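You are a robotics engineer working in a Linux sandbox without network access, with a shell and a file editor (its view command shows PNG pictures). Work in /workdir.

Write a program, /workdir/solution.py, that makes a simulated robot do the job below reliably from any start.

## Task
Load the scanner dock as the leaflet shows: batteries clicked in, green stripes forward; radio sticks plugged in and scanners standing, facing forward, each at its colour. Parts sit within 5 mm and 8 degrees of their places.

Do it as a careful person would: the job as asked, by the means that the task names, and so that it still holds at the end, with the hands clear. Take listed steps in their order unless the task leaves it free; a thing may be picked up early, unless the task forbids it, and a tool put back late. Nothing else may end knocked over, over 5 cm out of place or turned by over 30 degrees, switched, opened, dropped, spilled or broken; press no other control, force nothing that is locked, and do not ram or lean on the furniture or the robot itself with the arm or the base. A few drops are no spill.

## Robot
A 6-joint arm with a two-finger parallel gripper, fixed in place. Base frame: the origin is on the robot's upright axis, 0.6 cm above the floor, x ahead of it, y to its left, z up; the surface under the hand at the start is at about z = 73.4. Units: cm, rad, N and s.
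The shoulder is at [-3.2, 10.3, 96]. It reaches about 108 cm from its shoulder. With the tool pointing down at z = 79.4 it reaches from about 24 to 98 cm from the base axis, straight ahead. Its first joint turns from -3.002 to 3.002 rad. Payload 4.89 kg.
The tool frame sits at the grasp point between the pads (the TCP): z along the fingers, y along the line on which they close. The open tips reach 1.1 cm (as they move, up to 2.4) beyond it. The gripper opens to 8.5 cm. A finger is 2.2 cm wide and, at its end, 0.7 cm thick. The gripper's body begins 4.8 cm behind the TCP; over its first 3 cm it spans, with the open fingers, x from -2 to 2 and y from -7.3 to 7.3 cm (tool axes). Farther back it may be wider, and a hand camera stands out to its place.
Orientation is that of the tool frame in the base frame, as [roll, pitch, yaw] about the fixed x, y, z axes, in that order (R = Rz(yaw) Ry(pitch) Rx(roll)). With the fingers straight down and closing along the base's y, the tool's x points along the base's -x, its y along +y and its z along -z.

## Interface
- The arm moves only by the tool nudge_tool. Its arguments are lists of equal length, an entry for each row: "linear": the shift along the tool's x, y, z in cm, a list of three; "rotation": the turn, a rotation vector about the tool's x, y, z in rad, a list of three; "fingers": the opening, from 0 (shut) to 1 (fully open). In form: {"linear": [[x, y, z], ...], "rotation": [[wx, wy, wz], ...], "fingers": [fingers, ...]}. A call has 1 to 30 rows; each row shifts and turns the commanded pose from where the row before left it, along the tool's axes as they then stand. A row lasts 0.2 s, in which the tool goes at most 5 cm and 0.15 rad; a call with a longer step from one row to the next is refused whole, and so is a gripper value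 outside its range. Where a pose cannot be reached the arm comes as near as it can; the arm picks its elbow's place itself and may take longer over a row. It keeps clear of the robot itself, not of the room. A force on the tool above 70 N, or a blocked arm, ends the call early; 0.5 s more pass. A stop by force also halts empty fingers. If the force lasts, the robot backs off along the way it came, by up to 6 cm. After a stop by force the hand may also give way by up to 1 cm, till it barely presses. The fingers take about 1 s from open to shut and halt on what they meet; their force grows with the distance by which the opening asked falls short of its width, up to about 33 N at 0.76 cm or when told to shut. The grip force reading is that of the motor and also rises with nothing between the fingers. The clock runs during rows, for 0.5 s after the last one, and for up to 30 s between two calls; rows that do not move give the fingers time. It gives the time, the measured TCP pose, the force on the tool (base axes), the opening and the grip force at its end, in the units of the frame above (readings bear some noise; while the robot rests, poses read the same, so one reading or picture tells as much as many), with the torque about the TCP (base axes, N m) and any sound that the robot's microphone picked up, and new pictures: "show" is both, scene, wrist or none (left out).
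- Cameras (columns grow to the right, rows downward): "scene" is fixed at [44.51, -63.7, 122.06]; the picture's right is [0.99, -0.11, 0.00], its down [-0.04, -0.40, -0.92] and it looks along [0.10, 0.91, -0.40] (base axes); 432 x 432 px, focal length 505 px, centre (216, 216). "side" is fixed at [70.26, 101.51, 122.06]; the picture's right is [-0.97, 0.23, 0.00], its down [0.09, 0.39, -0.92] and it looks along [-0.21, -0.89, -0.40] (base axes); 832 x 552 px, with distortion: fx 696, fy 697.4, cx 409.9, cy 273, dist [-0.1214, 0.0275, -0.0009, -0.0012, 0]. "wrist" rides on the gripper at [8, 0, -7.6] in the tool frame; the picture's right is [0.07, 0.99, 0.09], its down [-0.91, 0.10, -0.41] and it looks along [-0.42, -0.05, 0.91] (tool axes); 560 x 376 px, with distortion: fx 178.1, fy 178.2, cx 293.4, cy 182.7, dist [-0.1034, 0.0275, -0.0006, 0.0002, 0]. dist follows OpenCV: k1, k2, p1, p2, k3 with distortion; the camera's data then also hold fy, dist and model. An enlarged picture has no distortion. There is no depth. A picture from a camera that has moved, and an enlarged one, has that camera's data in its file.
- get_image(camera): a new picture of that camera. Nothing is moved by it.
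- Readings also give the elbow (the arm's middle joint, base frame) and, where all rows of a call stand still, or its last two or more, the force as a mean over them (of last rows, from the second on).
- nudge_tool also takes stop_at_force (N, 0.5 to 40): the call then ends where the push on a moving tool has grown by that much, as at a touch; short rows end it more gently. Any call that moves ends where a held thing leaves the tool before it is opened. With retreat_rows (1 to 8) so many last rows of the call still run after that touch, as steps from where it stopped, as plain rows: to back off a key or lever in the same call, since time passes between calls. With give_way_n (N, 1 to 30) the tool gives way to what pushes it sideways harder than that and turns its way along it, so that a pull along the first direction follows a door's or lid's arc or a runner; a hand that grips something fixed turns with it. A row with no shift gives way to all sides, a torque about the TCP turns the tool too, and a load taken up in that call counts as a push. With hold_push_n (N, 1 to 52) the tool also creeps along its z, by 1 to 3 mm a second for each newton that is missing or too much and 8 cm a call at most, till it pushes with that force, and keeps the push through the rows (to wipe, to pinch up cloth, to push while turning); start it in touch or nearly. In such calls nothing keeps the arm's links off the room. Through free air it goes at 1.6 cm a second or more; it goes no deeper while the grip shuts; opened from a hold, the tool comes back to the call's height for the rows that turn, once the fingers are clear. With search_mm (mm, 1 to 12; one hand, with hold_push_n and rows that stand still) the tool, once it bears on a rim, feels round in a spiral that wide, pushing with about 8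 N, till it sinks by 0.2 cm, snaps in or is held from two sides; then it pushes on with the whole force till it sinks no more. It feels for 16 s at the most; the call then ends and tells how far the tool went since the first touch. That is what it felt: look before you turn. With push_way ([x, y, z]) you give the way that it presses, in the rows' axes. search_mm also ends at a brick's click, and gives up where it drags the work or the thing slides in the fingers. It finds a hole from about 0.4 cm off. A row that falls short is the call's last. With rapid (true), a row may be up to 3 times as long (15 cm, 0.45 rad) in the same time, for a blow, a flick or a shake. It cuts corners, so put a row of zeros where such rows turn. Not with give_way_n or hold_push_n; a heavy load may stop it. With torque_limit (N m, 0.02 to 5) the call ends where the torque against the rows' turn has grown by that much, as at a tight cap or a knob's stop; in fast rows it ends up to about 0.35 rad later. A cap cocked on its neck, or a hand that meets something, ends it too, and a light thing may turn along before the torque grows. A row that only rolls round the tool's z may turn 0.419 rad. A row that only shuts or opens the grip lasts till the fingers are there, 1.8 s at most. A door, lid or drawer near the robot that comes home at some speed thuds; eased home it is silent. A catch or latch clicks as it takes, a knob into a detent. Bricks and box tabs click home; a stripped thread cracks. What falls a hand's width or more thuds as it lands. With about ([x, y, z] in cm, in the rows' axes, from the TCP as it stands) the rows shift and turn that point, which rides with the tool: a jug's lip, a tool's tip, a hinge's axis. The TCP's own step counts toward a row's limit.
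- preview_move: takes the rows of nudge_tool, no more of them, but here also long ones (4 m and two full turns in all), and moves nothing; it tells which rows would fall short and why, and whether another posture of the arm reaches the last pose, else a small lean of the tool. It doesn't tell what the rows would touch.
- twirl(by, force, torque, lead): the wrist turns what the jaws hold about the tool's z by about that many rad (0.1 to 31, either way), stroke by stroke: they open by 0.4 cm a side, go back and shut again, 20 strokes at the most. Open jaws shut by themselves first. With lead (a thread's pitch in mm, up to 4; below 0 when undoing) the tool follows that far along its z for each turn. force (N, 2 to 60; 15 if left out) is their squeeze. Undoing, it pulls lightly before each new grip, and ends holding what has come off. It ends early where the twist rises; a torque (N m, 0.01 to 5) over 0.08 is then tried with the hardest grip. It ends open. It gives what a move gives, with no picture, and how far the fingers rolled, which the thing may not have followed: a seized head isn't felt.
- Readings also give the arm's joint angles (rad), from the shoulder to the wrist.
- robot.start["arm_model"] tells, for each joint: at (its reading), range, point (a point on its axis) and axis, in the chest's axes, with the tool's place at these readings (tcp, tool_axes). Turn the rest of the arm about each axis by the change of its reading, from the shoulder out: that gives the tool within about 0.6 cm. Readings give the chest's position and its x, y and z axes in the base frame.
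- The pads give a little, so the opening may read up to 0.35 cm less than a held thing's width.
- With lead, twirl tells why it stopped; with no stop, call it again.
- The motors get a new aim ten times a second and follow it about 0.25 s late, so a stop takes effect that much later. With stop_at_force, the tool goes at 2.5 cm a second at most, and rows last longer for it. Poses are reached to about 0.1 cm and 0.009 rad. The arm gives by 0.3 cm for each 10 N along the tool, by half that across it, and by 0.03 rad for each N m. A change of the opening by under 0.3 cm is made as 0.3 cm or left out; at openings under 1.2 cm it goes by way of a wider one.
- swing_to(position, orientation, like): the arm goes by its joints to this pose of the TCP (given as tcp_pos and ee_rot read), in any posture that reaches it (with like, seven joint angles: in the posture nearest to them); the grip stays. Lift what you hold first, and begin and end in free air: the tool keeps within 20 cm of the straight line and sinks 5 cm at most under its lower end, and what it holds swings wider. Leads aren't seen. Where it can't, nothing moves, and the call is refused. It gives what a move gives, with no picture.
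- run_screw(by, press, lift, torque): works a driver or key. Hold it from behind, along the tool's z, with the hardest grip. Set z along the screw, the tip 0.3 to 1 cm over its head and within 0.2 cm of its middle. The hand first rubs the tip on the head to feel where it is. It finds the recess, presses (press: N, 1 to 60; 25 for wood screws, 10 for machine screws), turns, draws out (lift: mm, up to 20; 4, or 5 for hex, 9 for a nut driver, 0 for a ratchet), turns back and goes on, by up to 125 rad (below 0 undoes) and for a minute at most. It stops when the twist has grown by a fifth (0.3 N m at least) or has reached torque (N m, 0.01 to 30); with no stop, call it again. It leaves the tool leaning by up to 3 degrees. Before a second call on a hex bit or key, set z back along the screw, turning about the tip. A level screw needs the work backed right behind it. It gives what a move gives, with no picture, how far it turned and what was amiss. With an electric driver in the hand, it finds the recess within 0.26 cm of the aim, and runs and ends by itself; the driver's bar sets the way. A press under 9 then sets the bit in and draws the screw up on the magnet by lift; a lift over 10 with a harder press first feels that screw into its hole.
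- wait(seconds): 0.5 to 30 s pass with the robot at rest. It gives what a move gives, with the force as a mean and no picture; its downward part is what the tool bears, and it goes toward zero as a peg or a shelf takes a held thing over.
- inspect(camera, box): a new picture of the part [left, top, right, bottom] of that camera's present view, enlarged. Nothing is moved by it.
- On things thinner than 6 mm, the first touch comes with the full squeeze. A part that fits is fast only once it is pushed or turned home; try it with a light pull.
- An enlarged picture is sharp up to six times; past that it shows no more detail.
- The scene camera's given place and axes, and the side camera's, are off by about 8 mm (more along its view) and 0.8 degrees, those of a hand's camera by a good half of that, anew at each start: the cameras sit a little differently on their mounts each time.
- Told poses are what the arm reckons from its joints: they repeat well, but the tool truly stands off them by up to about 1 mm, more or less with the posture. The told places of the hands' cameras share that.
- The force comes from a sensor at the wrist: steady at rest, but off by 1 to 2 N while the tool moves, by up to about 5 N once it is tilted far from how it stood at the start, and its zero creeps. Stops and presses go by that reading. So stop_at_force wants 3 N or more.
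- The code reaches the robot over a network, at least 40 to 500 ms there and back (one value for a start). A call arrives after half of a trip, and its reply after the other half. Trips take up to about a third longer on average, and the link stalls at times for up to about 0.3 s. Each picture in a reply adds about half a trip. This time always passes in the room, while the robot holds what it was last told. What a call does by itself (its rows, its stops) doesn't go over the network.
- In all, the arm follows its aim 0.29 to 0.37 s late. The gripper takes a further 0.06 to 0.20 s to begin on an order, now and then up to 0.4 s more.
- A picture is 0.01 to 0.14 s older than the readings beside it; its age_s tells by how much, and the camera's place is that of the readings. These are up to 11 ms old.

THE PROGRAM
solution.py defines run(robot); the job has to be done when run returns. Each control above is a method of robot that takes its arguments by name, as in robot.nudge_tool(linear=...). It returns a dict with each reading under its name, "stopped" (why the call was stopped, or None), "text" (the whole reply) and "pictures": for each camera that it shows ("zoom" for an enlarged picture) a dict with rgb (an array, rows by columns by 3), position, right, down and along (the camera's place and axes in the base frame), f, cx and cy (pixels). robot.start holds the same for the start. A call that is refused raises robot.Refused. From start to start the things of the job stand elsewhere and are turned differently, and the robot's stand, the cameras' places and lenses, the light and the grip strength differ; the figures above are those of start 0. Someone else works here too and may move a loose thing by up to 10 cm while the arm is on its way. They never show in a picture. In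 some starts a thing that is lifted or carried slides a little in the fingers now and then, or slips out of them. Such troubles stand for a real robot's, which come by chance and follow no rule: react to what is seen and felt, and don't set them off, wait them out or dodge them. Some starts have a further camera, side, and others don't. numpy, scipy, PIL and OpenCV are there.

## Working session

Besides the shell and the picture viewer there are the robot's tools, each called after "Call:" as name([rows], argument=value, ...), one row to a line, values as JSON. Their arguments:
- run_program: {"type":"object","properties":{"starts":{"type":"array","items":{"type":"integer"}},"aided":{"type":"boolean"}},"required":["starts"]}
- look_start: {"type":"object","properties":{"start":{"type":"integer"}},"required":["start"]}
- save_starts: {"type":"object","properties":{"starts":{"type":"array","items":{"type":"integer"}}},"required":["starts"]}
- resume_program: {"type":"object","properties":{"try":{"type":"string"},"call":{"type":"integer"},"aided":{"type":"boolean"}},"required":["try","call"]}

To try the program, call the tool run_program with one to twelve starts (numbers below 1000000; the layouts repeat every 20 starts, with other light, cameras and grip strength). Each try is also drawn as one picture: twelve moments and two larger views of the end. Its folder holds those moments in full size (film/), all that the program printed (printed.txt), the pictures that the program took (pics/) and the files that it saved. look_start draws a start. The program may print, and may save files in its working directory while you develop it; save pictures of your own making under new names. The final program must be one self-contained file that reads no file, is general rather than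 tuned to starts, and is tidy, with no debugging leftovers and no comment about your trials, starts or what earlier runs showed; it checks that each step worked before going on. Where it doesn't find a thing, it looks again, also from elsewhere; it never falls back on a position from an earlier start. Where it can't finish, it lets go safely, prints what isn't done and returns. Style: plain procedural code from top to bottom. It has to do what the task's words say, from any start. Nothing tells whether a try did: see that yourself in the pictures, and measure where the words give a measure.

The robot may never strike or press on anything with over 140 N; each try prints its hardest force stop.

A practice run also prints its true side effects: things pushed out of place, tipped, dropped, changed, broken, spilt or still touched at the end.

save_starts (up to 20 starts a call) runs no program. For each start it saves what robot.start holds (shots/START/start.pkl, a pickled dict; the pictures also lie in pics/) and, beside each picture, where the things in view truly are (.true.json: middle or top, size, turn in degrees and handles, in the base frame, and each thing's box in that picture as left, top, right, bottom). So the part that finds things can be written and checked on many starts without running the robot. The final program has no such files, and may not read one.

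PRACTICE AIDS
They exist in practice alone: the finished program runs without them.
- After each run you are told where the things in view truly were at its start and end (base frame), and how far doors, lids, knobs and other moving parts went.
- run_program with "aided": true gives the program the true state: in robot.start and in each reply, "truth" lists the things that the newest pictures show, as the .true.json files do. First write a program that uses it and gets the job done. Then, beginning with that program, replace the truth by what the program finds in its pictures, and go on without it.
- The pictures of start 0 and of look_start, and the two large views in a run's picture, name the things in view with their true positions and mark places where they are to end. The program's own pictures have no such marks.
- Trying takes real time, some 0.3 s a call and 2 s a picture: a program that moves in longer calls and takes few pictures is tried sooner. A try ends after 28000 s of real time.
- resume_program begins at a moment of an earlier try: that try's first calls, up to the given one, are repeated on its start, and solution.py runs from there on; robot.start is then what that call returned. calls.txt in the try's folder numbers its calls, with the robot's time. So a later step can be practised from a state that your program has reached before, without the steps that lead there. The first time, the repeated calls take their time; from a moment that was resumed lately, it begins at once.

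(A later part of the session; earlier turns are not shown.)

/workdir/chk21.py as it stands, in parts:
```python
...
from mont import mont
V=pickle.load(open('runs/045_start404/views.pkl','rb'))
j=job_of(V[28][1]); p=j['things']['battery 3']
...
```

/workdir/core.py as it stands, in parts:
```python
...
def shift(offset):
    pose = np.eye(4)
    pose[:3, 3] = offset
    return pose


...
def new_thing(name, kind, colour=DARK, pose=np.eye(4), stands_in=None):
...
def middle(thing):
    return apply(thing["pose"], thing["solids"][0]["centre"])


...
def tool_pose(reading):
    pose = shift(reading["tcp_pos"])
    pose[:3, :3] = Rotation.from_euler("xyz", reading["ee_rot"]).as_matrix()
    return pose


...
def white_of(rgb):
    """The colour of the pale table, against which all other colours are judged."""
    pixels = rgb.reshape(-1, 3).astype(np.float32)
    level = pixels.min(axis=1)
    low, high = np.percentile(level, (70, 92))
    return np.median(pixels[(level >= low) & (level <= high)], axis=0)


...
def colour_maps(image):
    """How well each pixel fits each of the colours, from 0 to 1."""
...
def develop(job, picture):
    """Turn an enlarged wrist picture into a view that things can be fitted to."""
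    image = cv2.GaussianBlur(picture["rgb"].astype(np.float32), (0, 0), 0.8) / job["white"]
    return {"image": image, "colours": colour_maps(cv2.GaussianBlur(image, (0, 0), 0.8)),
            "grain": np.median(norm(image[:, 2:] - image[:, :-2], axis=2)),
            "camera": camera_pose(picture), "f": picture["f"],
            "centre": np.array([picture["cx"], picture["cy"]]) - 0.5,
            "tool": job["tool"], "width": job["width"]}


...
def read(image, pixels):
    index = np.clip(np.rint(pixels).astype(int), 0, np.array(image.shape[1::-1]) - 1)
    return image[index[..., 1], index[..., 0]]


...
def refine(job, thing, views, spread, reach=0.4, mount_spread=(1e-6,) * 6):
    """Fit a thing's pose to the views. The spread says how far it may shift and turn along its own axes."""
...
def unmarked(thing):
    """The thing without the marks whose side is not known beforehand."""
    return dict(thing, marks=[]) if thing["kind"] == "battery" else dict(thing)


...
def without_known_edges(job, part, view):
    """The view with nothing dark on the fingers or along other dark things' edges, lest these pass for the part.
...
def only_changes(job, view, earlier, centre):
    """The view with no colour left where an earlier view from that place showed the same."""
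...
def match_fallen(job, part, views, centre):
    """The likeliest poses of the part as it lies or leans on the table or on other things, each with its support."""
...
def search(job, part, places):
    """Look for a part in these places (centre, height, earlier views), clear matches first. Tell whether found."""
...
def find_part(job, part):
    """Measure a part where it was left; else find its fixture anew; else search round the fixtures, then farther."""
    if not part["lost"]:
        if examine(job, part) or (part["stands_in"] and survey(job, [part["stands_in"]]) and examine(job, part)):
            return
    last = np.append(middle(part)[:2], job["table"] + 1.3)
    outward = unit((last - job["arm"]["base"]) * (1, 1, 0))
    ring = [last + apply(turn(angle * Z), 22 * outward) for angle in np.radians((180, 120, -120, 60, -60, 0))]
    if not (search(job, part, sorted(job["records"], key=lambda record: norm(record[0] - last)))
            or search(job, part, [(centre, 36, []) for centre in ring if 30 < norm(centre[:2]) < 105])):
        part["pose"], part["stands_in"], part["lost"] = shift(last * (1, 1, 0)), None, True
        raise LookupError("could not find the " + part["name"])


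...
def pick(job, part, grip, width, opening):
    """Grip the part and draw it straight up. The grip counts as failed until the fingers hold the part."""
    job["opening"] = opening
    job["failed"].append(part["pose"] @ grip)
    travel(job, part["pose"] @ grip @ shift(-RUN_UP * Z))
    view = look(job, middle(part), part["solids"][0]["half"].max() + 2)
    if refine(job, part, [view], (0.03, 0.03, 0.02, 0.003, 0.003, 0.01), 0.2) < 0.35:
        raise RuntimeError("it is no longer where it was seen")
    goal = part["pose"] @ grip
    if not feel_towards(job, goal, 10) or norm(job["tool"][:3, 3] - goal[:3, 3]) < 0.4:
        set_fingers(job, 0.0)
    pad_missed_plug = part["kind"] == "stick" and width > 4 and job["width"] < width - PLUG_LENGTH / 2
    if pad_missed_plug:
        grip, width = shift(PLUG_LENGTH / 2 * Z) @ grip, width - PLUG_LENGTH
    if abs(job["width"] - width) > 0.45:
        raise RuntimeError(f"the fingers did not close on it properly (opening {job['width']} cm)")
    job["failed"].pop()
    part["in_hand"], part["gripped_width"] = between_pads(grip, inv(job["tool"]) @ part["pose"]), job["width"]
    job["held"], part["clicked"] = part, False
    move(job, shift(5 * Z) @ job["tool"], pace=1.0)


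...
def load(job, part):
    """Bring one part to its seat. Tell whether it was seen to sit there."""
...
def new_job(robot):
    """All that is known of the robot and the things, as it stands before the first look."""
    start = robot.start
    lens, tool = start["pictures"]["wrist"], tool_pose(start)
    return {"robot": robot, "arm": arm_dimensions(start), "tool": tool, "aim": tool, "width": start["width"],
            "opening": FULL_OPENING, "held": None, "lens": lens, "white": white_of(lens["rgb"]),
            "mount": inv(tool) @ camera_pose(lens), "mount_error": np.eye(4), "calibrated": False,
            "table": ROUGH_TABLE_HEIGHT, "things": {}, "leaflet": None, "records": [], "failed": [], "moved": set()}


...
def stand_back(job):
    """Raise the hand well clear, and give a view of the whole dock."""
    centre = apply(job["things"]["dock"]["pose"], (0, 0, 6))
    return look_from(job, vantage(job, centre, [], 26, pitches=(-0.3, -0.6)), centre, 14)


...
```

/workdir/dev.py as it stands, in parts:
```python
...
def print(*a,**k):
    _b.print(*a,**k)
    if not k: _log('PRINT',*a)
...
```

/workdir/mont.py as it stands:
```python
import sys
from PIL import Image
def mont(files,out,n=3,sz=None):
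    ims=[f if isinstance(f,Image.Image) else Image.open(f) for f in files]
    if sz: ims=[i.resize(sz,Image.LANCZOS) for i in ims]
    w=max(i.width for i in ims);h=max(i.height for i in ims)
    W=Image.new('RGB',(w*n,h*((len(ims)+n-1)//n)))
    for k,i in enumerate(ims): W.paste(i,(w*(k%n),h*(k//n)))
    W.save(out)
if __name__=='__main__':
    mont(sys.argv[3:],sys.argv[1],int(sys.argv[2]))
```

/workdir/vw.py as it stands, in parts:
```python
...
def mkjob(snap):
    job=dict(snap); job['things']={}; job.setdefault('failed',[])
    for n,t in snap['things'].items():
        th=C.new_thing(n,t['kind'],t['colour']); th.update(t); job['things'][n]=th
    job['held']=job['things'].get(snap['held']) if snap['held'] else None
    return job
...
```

```bash
cd /workdir; J=/tmp/bash_jobs.1000/24fe818abb34; for i in $(seq 110); do [ -f $J/rc ] && break; sleep 5; done; cat $J/stdout $J/stderr
```

```text
431 237
top3 102:31 ttery 2 h3.6 t90 30s 1.4/0.44/h4.9/t88 0.6/0.44/h4.2/t70 1.2/0.
ok  102:50 ttery 3 h6.3 t41 72s 0.2/0.54/h6.5/t43 1.3/0.49/h7.5/t64 2.2/0.4
ok  104:23 ttery 1 h1.1 t90 25s 0.1/0.74/h1.1/t91 0.7/0.64/h1.7/t96 1.5/0.6
ok  104:42 ttery 2 h1.1 t90 38s 0.1/0.71/h1.0/t89 0.6/0.66/h1.5/t72 1.5/0.6
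ok  104:75 ttery 3 h7.4 t98 62s 0.1/0.59/h7.3/t82 0.1/0.50/h7.5/t60 0.7/0.4
ok  110:28 ttery 1 h5.5 t114 24s 0.9/0.58/h6.2/t49 0.8/0.56/h5.2/t50 0.2/0.
ok  110:66 ttery 3 h3.3 t120 50s 0.2/0.58/h3.4/t60 3.0/0.49/h2.7/t56 0.6/0.
MISS 114:38 ttery 3 h8.6 t48 38s 4.2/0.37/h4.8/t40 1.4/0.37/h9.8/t31 2.3/0.
top3 101:50 ttery 2 h1.0 t90 48s 1.4/0.55/h2.4/t82 0.1/0.53/h0.9/t90 2.3/0.
ok  101:79 ttery 1 h1.0 t90 51s 0.1/0.71/h1.0/t90 1.6/0.63/h2.3/t44 1.1/0.6
ok  108:22 ttery 3 h3.7 t90 47s 0.2/0.59/h3.8/t59 0.1/0.57/h3.5/t89 0.8/0.5
ok  108:39 ttery 2 h1.9 t90 50s 0.1/0.70/h1.9/t88 1.5/0.59/h3.2/t53 1.6/0.5
ok  108:60 ttery 1 h1.1 t90 60s 0.7/0.74/h1.1/t89 0.5/0.66/h1.3/t71 0.8/0.6
ok  111:22 ttery 1 h1.0 t90 21s 0.3/0.74/h1.3/t87 0.7/0.68/h1.7/t72 0.8/0.6
MISS 111:45 ttery 2 h9.1 t0 56s 11.6/0.56/h3.7/t30 4.9/0.49/h5.9/t35 3.4/0.
ok  111:62 ttery 3 h4.2 t90 63s 0.2/0.68/h4.3/t91 0.4/0.64/h4.6/t69 0.8/0.6
ok  113:21 ttery 1 h1.9 t90 26s 0.2/0.67/h1.9/t90 0.6/0.62/h1.6/t91 1.4/0.5
top3 113:38 ttery 2 h3.7 t90 32s 1.2/0.54/h4.7/t65 2.0/0.53/h5.6/t82 1.2/0.
ok  113:70 ttery 3 h1.1 t90 51s 0.2/0.70/h1.2/t89 0.7/0.69/h1.6/t83 1.3/0.6
top3 117:26 ttery 2 h1.3 t88 27s 1.7/0.61/h2.9/t48 0.7/0.61/h1.8/t86 0.2/0.
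ok  117:31 ttery 2 h1.3 t87 39s 0.6/0.61/h1.3/t92 0.5/0.58/h1.6/t78 0.7/0.5
MISS 117:38 ttery 2 h1.3 t87 33s 3.6/0.52/h3.5/t31 2.5/0.45/h2.9/t62 1.5/0.
MISS 117:79 ttery 2 h1.3 t87 35s 2.9/0.52/h2.8/t84 4.4/0.48/h3.2/t30 2.2/0.
MISS 117:147 ttery 3 h1.3 t87 40s 23.7/0.46/h7.0/t29 24.8/0.43/h5.9/t1 25.0
ok  117:170 ttery 1 h1.1 t90 63s 0.1/0.74/h1.1/t91 0.5/0.66/h1.6/t72 0.7/0.
ok  125:24 ttery 2 h6.5 t0 18s 0.3/0.57/h6.8/t3 2.4/0.52/h4.7/t90 3.3/0.50/
MISS 404:28 ttery 3 h5.6 t64 21s 1.3/0.48/h4.4/t89 1.9/0.47/h3.8/t49 2.6/0.
OLD
LOST 024_12:54 ttery 2 e0=1.1 e=1.1 t146 s=0.16
LOST 024_12:60 ttery 2 e0=2.7 e=2.7 t90 s=0.18
LOST 032_94:92 ttery 3 e0=1.0 e=1.0 t90 s=0.23
LOST 033_114:72 ttery 3 e0=2.6 e=2.6 t48 s=0.32
LOST 033_114:82 ttery 3 e0=2.4 e=2.4 t48 s=0.11
LOST 034_117:116 ttery 2 e0=2.9 e=2.9 t87 s=0.12
LOST 034_117:130 ttery 2 e0=1.3 e=1.3 t87 s=0.23
LOST 034_117:140 ttery 2 e0=1.8 e=1.8 t87 s=0.28
LOST 034_117:33 ttery 2 e0=0.6 e=0.6 t87 s=0.25
LOST 034_117:52 ttery 2 e0=2.0 e=2.0 t87 s=0.17
LOST 034_117:58 ttery 2 e0=1.6 e=1.6 t87 s=0.18
LOST 034_117:91 ttery 2 e0=2.7 e=2.7 t87 s=0.22
OFF 024_11:50 ttery 3 e0=2.6 e=2.7 t0 s=0.59
OFF 024_16:59 ttery 3 e0=2.6 e=2.7 t0 s=0.53
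OFF 033_110:53 ttery 2 e0=2.6 e=2.7 t0 s=0.54
OFF 033_114:80 ttery 3 e0=2.5 e=3.4 t48 s=0.64
OFF 034_117:76 ttery 2 e0=0.7 e=0.8 t87 s=0.53
OFF 034_117:99 ttery 2 e0=2.3 e=2.8 t87 s=0.62
PHANTOM 024_12:50 ttery 2 e0=21.3 e=19.9 t149 s=0.66
PHANTOM 032_82:63 ttery 2 e0=18.9 e=17.5 t0 s=0.63
PHANTOM 032_84:110 ttery 2 e0=5.8 e=5.8 t90 s=0.93
PHANTOM 032_84:131 ttery 2 e0=4.9 e=4.9 t90 s=0.64
PHANTOM 032_84:146 ttery 3 e0=34.3 e=34.3 t90 s=0.66
PHANTOM 032_84:149 ttery 3 e0=34.3 e=34.3 t90 s=0.59
PHANTOM 032_84:17 ttery 1 e0=9.4 e=7.7 t115 s=0.80
PHANTOM 032_84:174 ttery 3 e0=12.7 e=12.8 t90 s=0.71
PHANTOM 032_84:178 ttery 3 e0=7.1 e=7.0 t90 s=0.72
PHANTOM 032_84:59 ttery 1 e0=29.4 e=29.6 t115 s=0.61
PHANTOM 032_84:62 ttery 1 e0=29.6 e=29.7 t115 s=0.59
PHANTOM 032_84:79 ttery 1 e0=30.3 e=31.2 t115 s=0.65
PHANTOM 032_84:82 ttery 1 e0=31.2 e=31.3 t115 s=0.56
PHANTOM 032_90:31 ttery 2 e0=13.1 e=13.1 t115 s=0.57
PHANTOM 032_90:66 ttery 2 e0=11.3 e=11.1 t90 s=0.61
PHANTOM 033_110:26 ttery 1 e0=6.4 e=6.2 t114 s=0.68
PHANTOM 034_117:159 ttery 3 e0=24.8 e=24.8 t87 s=0.57
PHANTOM 045_404:40 ttery 3 e0=22.3 e=21.7 t64 s=0.60
Counter({'good': 103, 'none': 97, 'PHANTOM': 18, 'LOST': 12, 'OFF': 6})
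stick []
battery [0.53, 0.57, 0.61, 0.62, 0.64, 0.64, 0.65, 0.65, 0.65, 0.66, 0.66, 0.66]
scanner []
NEW
```

```bash
cd /workdir; J=/tmp/bash_jobs.1000/24fe818abb34; for i in $(seq 100); do [ -f $J/rc ] && break; sleep 5; done; tail -4 $J/stdout | head -1; cp core_045.py core.py; python - <<'E'
s=open('core.py').read()
def rep(a,b):
    global s
    assert s.count(a)==1,a
    s=s.replace(a,b)
rep('''colour_maps(cv2.GaussianBlur(image, (0, 0), 0.8)),''','''colour_maps(job["dimming"] * cv2.GaussianBlur(image, (0, 0), 0.8)),''')
rep('''    """Measure a part where it was left; else find its fixture anew; else search round the fixtures, then farther."""
    if not part["lost"]:
''','''    """Measure a part where it was left; else find its fixture anew; else search round the fixtures, then farther.

    A fallen battery that catches the light looks grey rather than dark, so it is also sought in dimmed views.
    """
    job["dimming"] = 1.0
    if not part["lost"]:
''')
rep('''    if not (search(job, part, sorted(job["records"], key=lambda record: norm(record[0] - last)))
            or search(job, part, [(centre, 36, []) for centre in ring if 30 < norm(centre[:2]) < 105])):
        part["pose"], part["stands_in"], part["lost"] = shift(last * (1, 1, 0)), None, True
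        raise LookupError("could not find the " + part["name"])
''','''    near = sorted(job["records"], key=lambda record: norm(record[0] - last))
    far = [(centre, 36, []) for centre in ring if 30 < norm(centre[:2]) < 105]
    for dimming, places in ((1.0, near), (0.75, near if part["kind"] == "battery" else []), (1.0, far)):
        job["dimming"] = dimming
        if search(job, part, places):
            return
    part["pose"], part["stands_in"], part["lost"] = shift(last * (1, 1, 0)), None, True
    raise LookupError("could not find the " + part["name"])
''')
rep('''    job["held"], part["clicked"] = part, False
''','''    job["held"], job["dimming"], part["clicked"] = part, 1.0, False
''')
rep('''"white": white_of(lens["rgb"]),
''','''"white": white_of(lens["rgb"]), "dimming": 1.0,
''')
open('core.py','w').write(s)

import pickle,glob,json,base64,zlib,numpy as np
from PIL import Image
V=pickle.load(open('runs/045_start404/views.pkl','rb'))
def pic(n):
    d=json.load(open(f'runs/043_start404/pics/{n:03d}_zoom.json')); d['png']=open(f'runs/043_start404/pics/{n:03d}_zoom.png','rb').read()
    import cv2
    d['png']=cv2.imencode('.jpg',cv2.imdecode(np.frombuffer(d['png'],np.uint8),1),[cv2.IMWRITE_JPEG_QUALITY,88])[1].tobytes(); return d
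def plain(x):
    if isinstance(x,dict): return {k:plain(v) for k,v in x.items()}
    if isinstance(x,np.ndarray): return ('A',x.tolist())
    if isinstance(x,np.generic): return x.item()
    if isinstance(x,list): return [plain(v) for v in x]
    return x
blob=base64.b64encode(zlib.compress(pickle.dumps((plain(V[28][1]),[pic(55),pic(57)])))).decode()
open('res404b.py','w').write('''

# ======== dev: resume with a saved job state
def run(robot):
    import pickle,base64,zlib
    snap,pics=pickle.loads(zlib.decompress(base64.b64decode(%r)))
    def back(x):
        if isinstance(x,dict): return {k:back(v) for k,v in x.items()}
        if isinstance(x,tuple) and len(x)==2 and isinstance(x[0],str): return np.array(x[1])
        return x
    snap=back(snap)
    r=robot.nudge_tool(linear=[[0,0,0]]*2,rotation=[[0,0,0]]*2,fingers=[1,1],show='wrist')
    job=dict(snap,robot=robot,lens=r['pictures']['wrist'],tool=tool_pose(r),aim=tool_pose(r),dimming=1.0,failed=[])
    job['things']={n:dict(new_thing(n,t['kind'],t['colour']),**t) for n,t in snap['things'].items()}
    for p in pics: p['rgb']=cv2.imdecode(np.frombuffer(p['png'],np.uint8),1)[...,::-1].copy()
    job['records']=[(np.array([67.25,-27.29,76.08]),33,[develop(job,p) for p in pics])]
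    print('loaded',load(job,job['things']['battery 3']))
    stand_back(job)
'''%blob)
print(len(blob))
E
awk 'length>120' core.py; sed -i "s/job.setdefault('failed',\[\])/job.setdefault('failed',[]); job.setdefault('dimming',1.0)/" vw.py; cat core.py res404b.py dev.py > solution.py
```

```text
Counter({'good': 104, 'none': 92, 'PHANTOM': 23, 'LOST': 11, 'OFF': 6})
94924
```

Call:
resume_program(try="045_start404", call=262, aided=true)

```text
start 404: the program ran to its end; ended at 1013 s after 132 calls; force stops 0; side effects: none; picture: runs/046_start404/film.png
truly, at the start (base frame, cm): scanner dock middle [70.2, -30.0, 77.9], turned -140.0 degrees; yellow stocktake scanner middle [89.4, -11.2, 83.2], turned -92.0 degrees; blue stocktake scanner middle [89.8, -1.6, 83.2], turned -92.0 degrees; scanner battery middle [54.0, -51.3, 78.5], turned 42.0 degrees; scanner battery middle [50.1, -54.9, 78.5], turned -138.0 degrees; scanner battery middle [46.1, -58.5, 78.5], turned 42.0 degrees; yellow radio stick middle [48.6, -48.1, 77.7], turned 44.0 degrees; blue radio stick middle [43.4, -52.8, 77.7], turned 43.0 degrees; battery holder middle [48.0, -52.7, 75.9], turned -138.0 degrees
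truly, at the end (base frame, cm): scanner dock middle [70.2, -30.0, 77.9], turned -140.0 degrees; yellow stocktake scanner middle [89.4, -11.2, 83.2], turned -92.0 degrees; blue stocktake scanner middle [89.8, -1.6, 83.2], turned -92.0 degrees; scanner battery middle [76.4, -28.9, 81.1], turned -139.0 degrees; scanner battery middle [68.2, -35.9, 81.1], turned -139.0 degrees; scanner battery middle [72.3, -32.4, 81.1], turned -140.0 degrees; yellow radio stick middle [48.6, -48.1, 77.7], turned 44.0 degrees; blue radio stick middle [43.4, -52.8, 77.7], turned 43.0 degrees; scanner dock leaflet middle [84.8, -48.8, 87.9], turned -134.0 degrees; battery holder middle [48.0, -52.7, 75.9], turned -138.0 degrees
battery 3: it is no longer where it was seen
battery 3: it is no longer where it was seen
loaded True
```

```bash
cd /workdir && cp core_043.py solution.py; cut -c1-200 runs/046_start404/out.txt | grep -v " rows " | head -40
```

```text
 629.7 fallen [67.25, -27.29, 76.08] 0.44 pic3 sup[0.81, '..', 0.96] ['0.45 [ 69.2  -32.5   78.09] yaw -142.9 tilt 46.5 ERR [ 2.1  -3.5  -0.71] yaw -0.9 truetilt 90', '0.38 [ 70.05 -32.61  78.07] yaw 
 670.7 examine battery 3 False True pic5 sup[0.3, '..', 0.55] [ 69.2  -32.5   78.09] yaw -142.9 tilt 46.5 ERR [ 2.1  -3.5  -0.71] yaw -0.9 truetilt 90 seat 4.13 0.813
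 686.6 examine battery 3 True True pic7 sup[0.5, '..', 0.5] [ 70.52 -33.81  77.96] yaw 39.6 tilt 89.7 ERR [ 2.32  2.09 -3.14] yaw 178.6 truetilt 0 seat 3.93 3.138
 686.6    plan pitch 0 width 6.6 open 8.5 tray [-1.7 -0.   3.6] [[19.4, -1.4, 0.0, 0.0], [25.3, -0.2, 0.0, 0.0]]
 727.1 PRINT battery 3: it is no longer where it was seen
 731.7 fallen [67.25, -27.29, 76.08] 0.45 pic10 sup[0.23, '..', 0.96] ['0.49 [ 67.58 -31.23  80.58] yaw -128.2 tilt 29.0 ERR [ 0.48 -2.23  1.78] yaw 13.8 truetilt 90', '0.44 [ 69.21 -32.46  78.09] yaw
 766.4 examine battery 3 False True pic12 sup[0.25, '..', 0.4] [ 67.58 -31.23  80.58] yaw -128.2 tilt 29.0 ERR [ 0.48 -2.23  1.78] yaw 13.8 truetilt 90 seat 4.84 0.531
 782.5 examine battery 3 False True pic14 sup[0.28, '..', 0.69] [ 69.21 -32.46  78.09] yaw -143.7 tilt 46.7 ERR [ 2.11 -3.46 -0.71] yaw -1.7 truetilt 90 seat 4.13 0.816
 796.8 examine battery 3 True True pic16 sup[0.56, '..', 0.59] [ 67.02 -29.06  79.1 ] yaw 74.8 tilt 88.8 ERR [-0.08 -0.06  0.3 ] yaw -143.2 truetilt 90 seat 9.52 2.117
 796.8    plan pitch 60 width 2.0 open 4.4 dock [ 0.  -3.2  3.2] [[13.2, -2.9, 0.1, 0.0], [27.9, -2.0, 0.8, 0.0]]
 840.9 PRINT battery 3: it is no longer where it was seen
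 849.4 fallen [67.25, -27.29, 76.08] 0.43 pic19 sup[0.04, '..', 0.95] ['0.51 [ 66.99 -29.05  77.69] yaw 41.0 tilt 72.0 ERR [-0.11 -0.05 -1.11] yaw -177.0 truetilt 90', '0.43 [ 67.41 -31.12  80.7 ] yaw
 895.3 examine battery 3 True True pic21 sup[0.4, '..', 0.72] [ 67.05 -28.96  78.75] yaw -141.6 tilt 89.5 ERR [-0.05  0.04 -0.05] yaw 0.4 truetilt 90 seat 9.53 1.562
 895.3    plan pitch -60 width 3.6 open 6.0 dock [11.  -3.2  3.2] [[13.0, 0.2, 0.1, 0.0], [44.4, 0.1, 0.1, 0.0]]
 938.8    picked pic22 sup[0.82] 3.6 [1.3  0.   3.09] [-49.7  -0. ]
 953.0    grip pic23 sup[] [1.34 0.   3.11] [-49.7  -0. ] [ 59.79 -34.71  83.89] yaw -139.6 tilt 0.0 ERR [-0.11 -0.01 -0.01] yaw 0.4 truetilt 0
 953.0    hover pic23 sup[] [ 70.18 -30.01  77.68] yaw -139.5 tilt 0.0 ERR [-0.02 -0.01 -0.22] yaw 0.5 truetilt 0
 957.5    inserted False h=0.17
 970.7 examine battery 3 True True pic25 sup[0.79, 0.82] [ 59.79 -34.74  80.98] yaw -139.1 tilt 0.4 ERR [-0.01 -0.04 -0.12] yaw -0.1 truetilt 0 seat 12.68 0.010
 970.7    plan pitch 0 width 2.0 open 4.4 dock [0.  3.2 3.2] [[27.9, -1.5, 0.0, 0.0], [18.0, -1.3, 0.0, 0.0]]
 981.7    picked pic26 sup[0.92] 1.99 [-0.05 -0.    6.06] [-0.  0.]
 987.3    grip pic28 sup[0.93] [-0.05 -0.    6.06] [-0.  0.] [ 69.62 -29.48  86.53] yaw -139.5 tilt 0.6 ERR [ 0.02  0.02 -0.17] yaw 0.5 truetilt 0
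 987.3    hover pic29 sup[0.92] [ 70.17 -30.03  77.78] yaw -139.5 tilt 0.0 ERR [-0.03 -0.03 -0.12] yaw 0.5 truetilt 0
 999.8    inserted True h=-0.01
1007.9 examine battery 3 True True pic31 sup[0.65, '..', 0.74] [ 72.23 -32.41  81.12] yaw -139.3 tilt 0.4 ERR [-0.07 -0.01  0.02] yaw 0.7 truetilt 0 seat 0.16 0.007
1007.9 PRINT loaded True
1013.0 cpu 317.53386317999997
```

```bash
cd /workdir && cat > chk22.py <<'E'
from vw import *
from multiprocessing import Pool
cv2.setNumThreads(1)
P=load('046_start404'); true=P[22][1]['things']['battery 3']['pose']
def one(d):
    out=[]
    dv=lambda k:C.develop(dict(mkjob(P[k][1]),dimming=d),P[k][0])
    for ks in ((15,16),(17,),(20,21),(22,)):
        job=mkjob(P[ks[-1]][1]); p=dict(C.unmarked(job['things']['battery 3']),pose=true.copy())
        out.append('%s %.2f'%(ks,C.refine(job,p,[dv(k) for k in ks],(.1,.1,.1,.01,.01,.01),.2)))
    job=mkjob(P[3][1]); p=job['things']['battery 3']; c=np.array([67.25,-27.29,76.08])
    V=[C.without_known_edges(job,p,C.only_changes(job,dv(k+2),dv(k),c)) for k in (0,1)]
    out+=['| %.1f/%.2f'%(np.linalg.norm(C.middle(r)-(67.1,-29,78.8)),r['support']) for r in C.match_fallen(job,p,V,c)]
    return d,' '.join(out)
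with Pool(2) as q:
    for r in q.map(one,(1,.9,.82,.75)): print(*r)
mont([Image.fromarray(P[k][0]['rgb']) for k in (3,15,16,17)],'v.png',4,(400,268))
E
python chk22.py
```

```text
1 (15, 16) 0.70 (17,) 0.60 (20, 21) 0.72 (22,) 0.69 | 4.7/0.40 | 4.1/0.37 | 3.4/0.37
0.9 (15, 16) 0.75 (17,) 0.65 (20, 21) 0.78 (22,) 0.81 | 0.5/0.56 | 2.1/0.53 | 0.5/0.51
0.82 (15, 16) 0.83 (17,) 0.71 (20, 21) 0.81 (22,) 0.90 | 0.5/0.56 | 0.5/0.54 | 0.4/0.53
0.75 (15, 16) 0.84 (17,) 0.73 (20, 21) 0.81 (22,) 0.90 | 0.5/0.58 | 0.4/0.57 | 0.5/0.57
```

View /workdir/v.png

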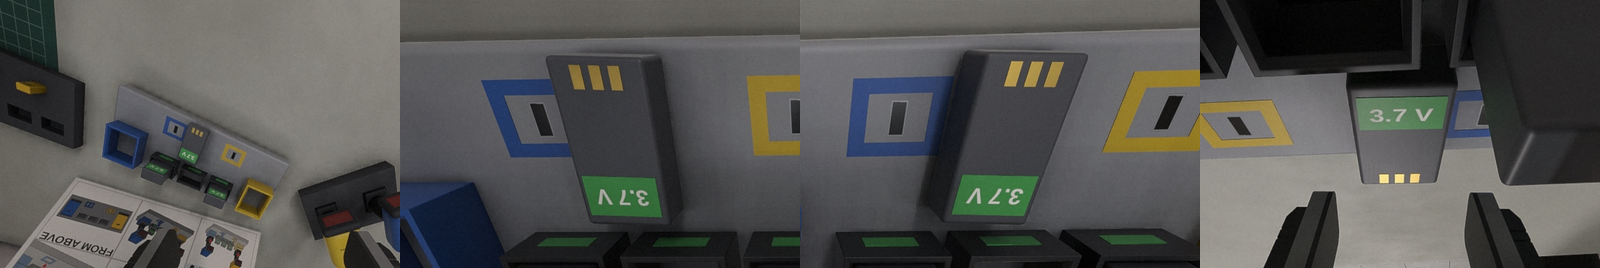

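```bash
cd /workdir && cmp core_043.py solution.py && echo same && wc -l core.py solution.py && diff core_043.py core.py
```

```text
same
  1416 core.py
  1406 solution.py
  2822 total
29,30c29,32
< HOLDS = {"battery": [(0, (0, 0, 4.7), Y, 2.0), (4, (0, 0, 4.7), X, 3.6), (8, (0, 0, 3.3), Z, 6.6)],
<          "stick": [(0, (0, 0, 3.5), Y, 1.1), (4, (0, 0, 3.5), X, 2.0), (8, (0, 0, 2.45), Z, 4.9)],
---
> HOLDS = {"battery": [(0, (0, 0, 4.7), Y, 2.0), (4, (0, 0, 4.7), X, 3.6), (8, (0, 0, 3.3), Z, 6.6),
>                      (12, (0, 0, 1.5), Y, 2.0), (14, (0, 0, 1.5), X, 3.6)],
>          "stick": [(0, (0, 0, 3.5), Y, 1.1), (4, (0, 0, 3.5), X, 2.0), (8, (0, 0, 2.45), Z, 4.9),
>                    (12, (0, 0, 2.0), Y, 1.1), (14, (0, 0, 2.0), X, 2.0)],
426c428
<     return {"image": image, "colours": colour_maps(cv2.GaussianBlur(image, (0, 0), 0.8)),
---
>     return {"image": image, "colours": colour_maps(job["dimming"] * cv2.GaussianBlur(image, (0, 0), 0.8)),
994c996,1000
<     """Measure a part where it was left; else find its fixture anew; else search round the fixtures, then farther."""
---
>     """Measure a part where it was left; else find its fixture anew; else search round the fixtures, then farther.
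> 
>     A fallen battery that catches the light looks grey rather than dark, so it is also sought in dimmed views.
>     """
>     job["dimming"] = 1.0
1001,1004c1007,1014
<     if not (search(job, part, sorted(job["records"], key=lambda record: norm(record[0] - last)))
<             or search(job, part, [(centre, 36, []) for centre in ring if 30 < norm(centre[:2]) < 105])):
<         part["pose"], part["stands_in"], part["lost"] = shift(last * (1, 1, 0)), None, True
<         raise LookupError("could not find the " + part["name"])
---
>     near = sorted(job["records"], key=lambda record: norm(record[0] - last))
>     far = [(centre, 36, []) for centre in ring if 30 < norm(centre[:2]) < 105]
>     for dimming, places in ((1.0, near), (0.75, near if part["kind"] == "battery" else []), (1.0, far)):
>         job["dimming"] = dimming
>         if search(job, part, places):
>             return
>     part["pose"], part["stands_in"], part["lost"] = shift(last * (1, 1, 0)), None, True
>     raise LookupError("could not find the " + part["name"])
1050,1056c1060,1066
<         for opening in (min(width + 2.4, FULL_OPENING), width + 1.2):
<             if not collides(job, start, (width, opening), 0.1, part):
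<                 for number, target in enumerate(targets):
<                     end = target_pose(job, target) @ grip
<                     if end[2, 2] < -0.95 or not target["clicks"]:
<                         cost = taking + strain(job, end) + width - opening + 3 * target["depth"]
<                         options.append((cost, number, end, grip, width, opening))
---
>         openings = [min(width + play, FULL_OPENING) for play in (2.4, 1.2, 0.6)]
>         openings = [opening for opening in openings if not collides(job, start, (width, opening), 0.1, part)]
>         for number, target in enumerate(targets if openings else []):
>             end = target_pose(job, target) @ grip
>             if end[2, 2] < -0.95 or not target["clicks"]:
>                 cost = taking + strain(job, end) + 3 * target["depth"]
>                 options += [(cost + 3 / (opening - width), number, end, grip, width, opening) for opening in openings]
1166c1176
<     job["held"], part["clicked"] = part, False
---
>     job["held"], job["dimming"], part["clicked"] = part, 1.0, False
1368c1378
<             "opening": FULL_OPENING, "held": None, "lens": lens, "white": white_of(lens["rgb"]),
---
>             "opening": FULL_OPENING, "held": None, "lens": lens, "white": white_of(lens["rgb"]), "dimming": 1.0,
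```

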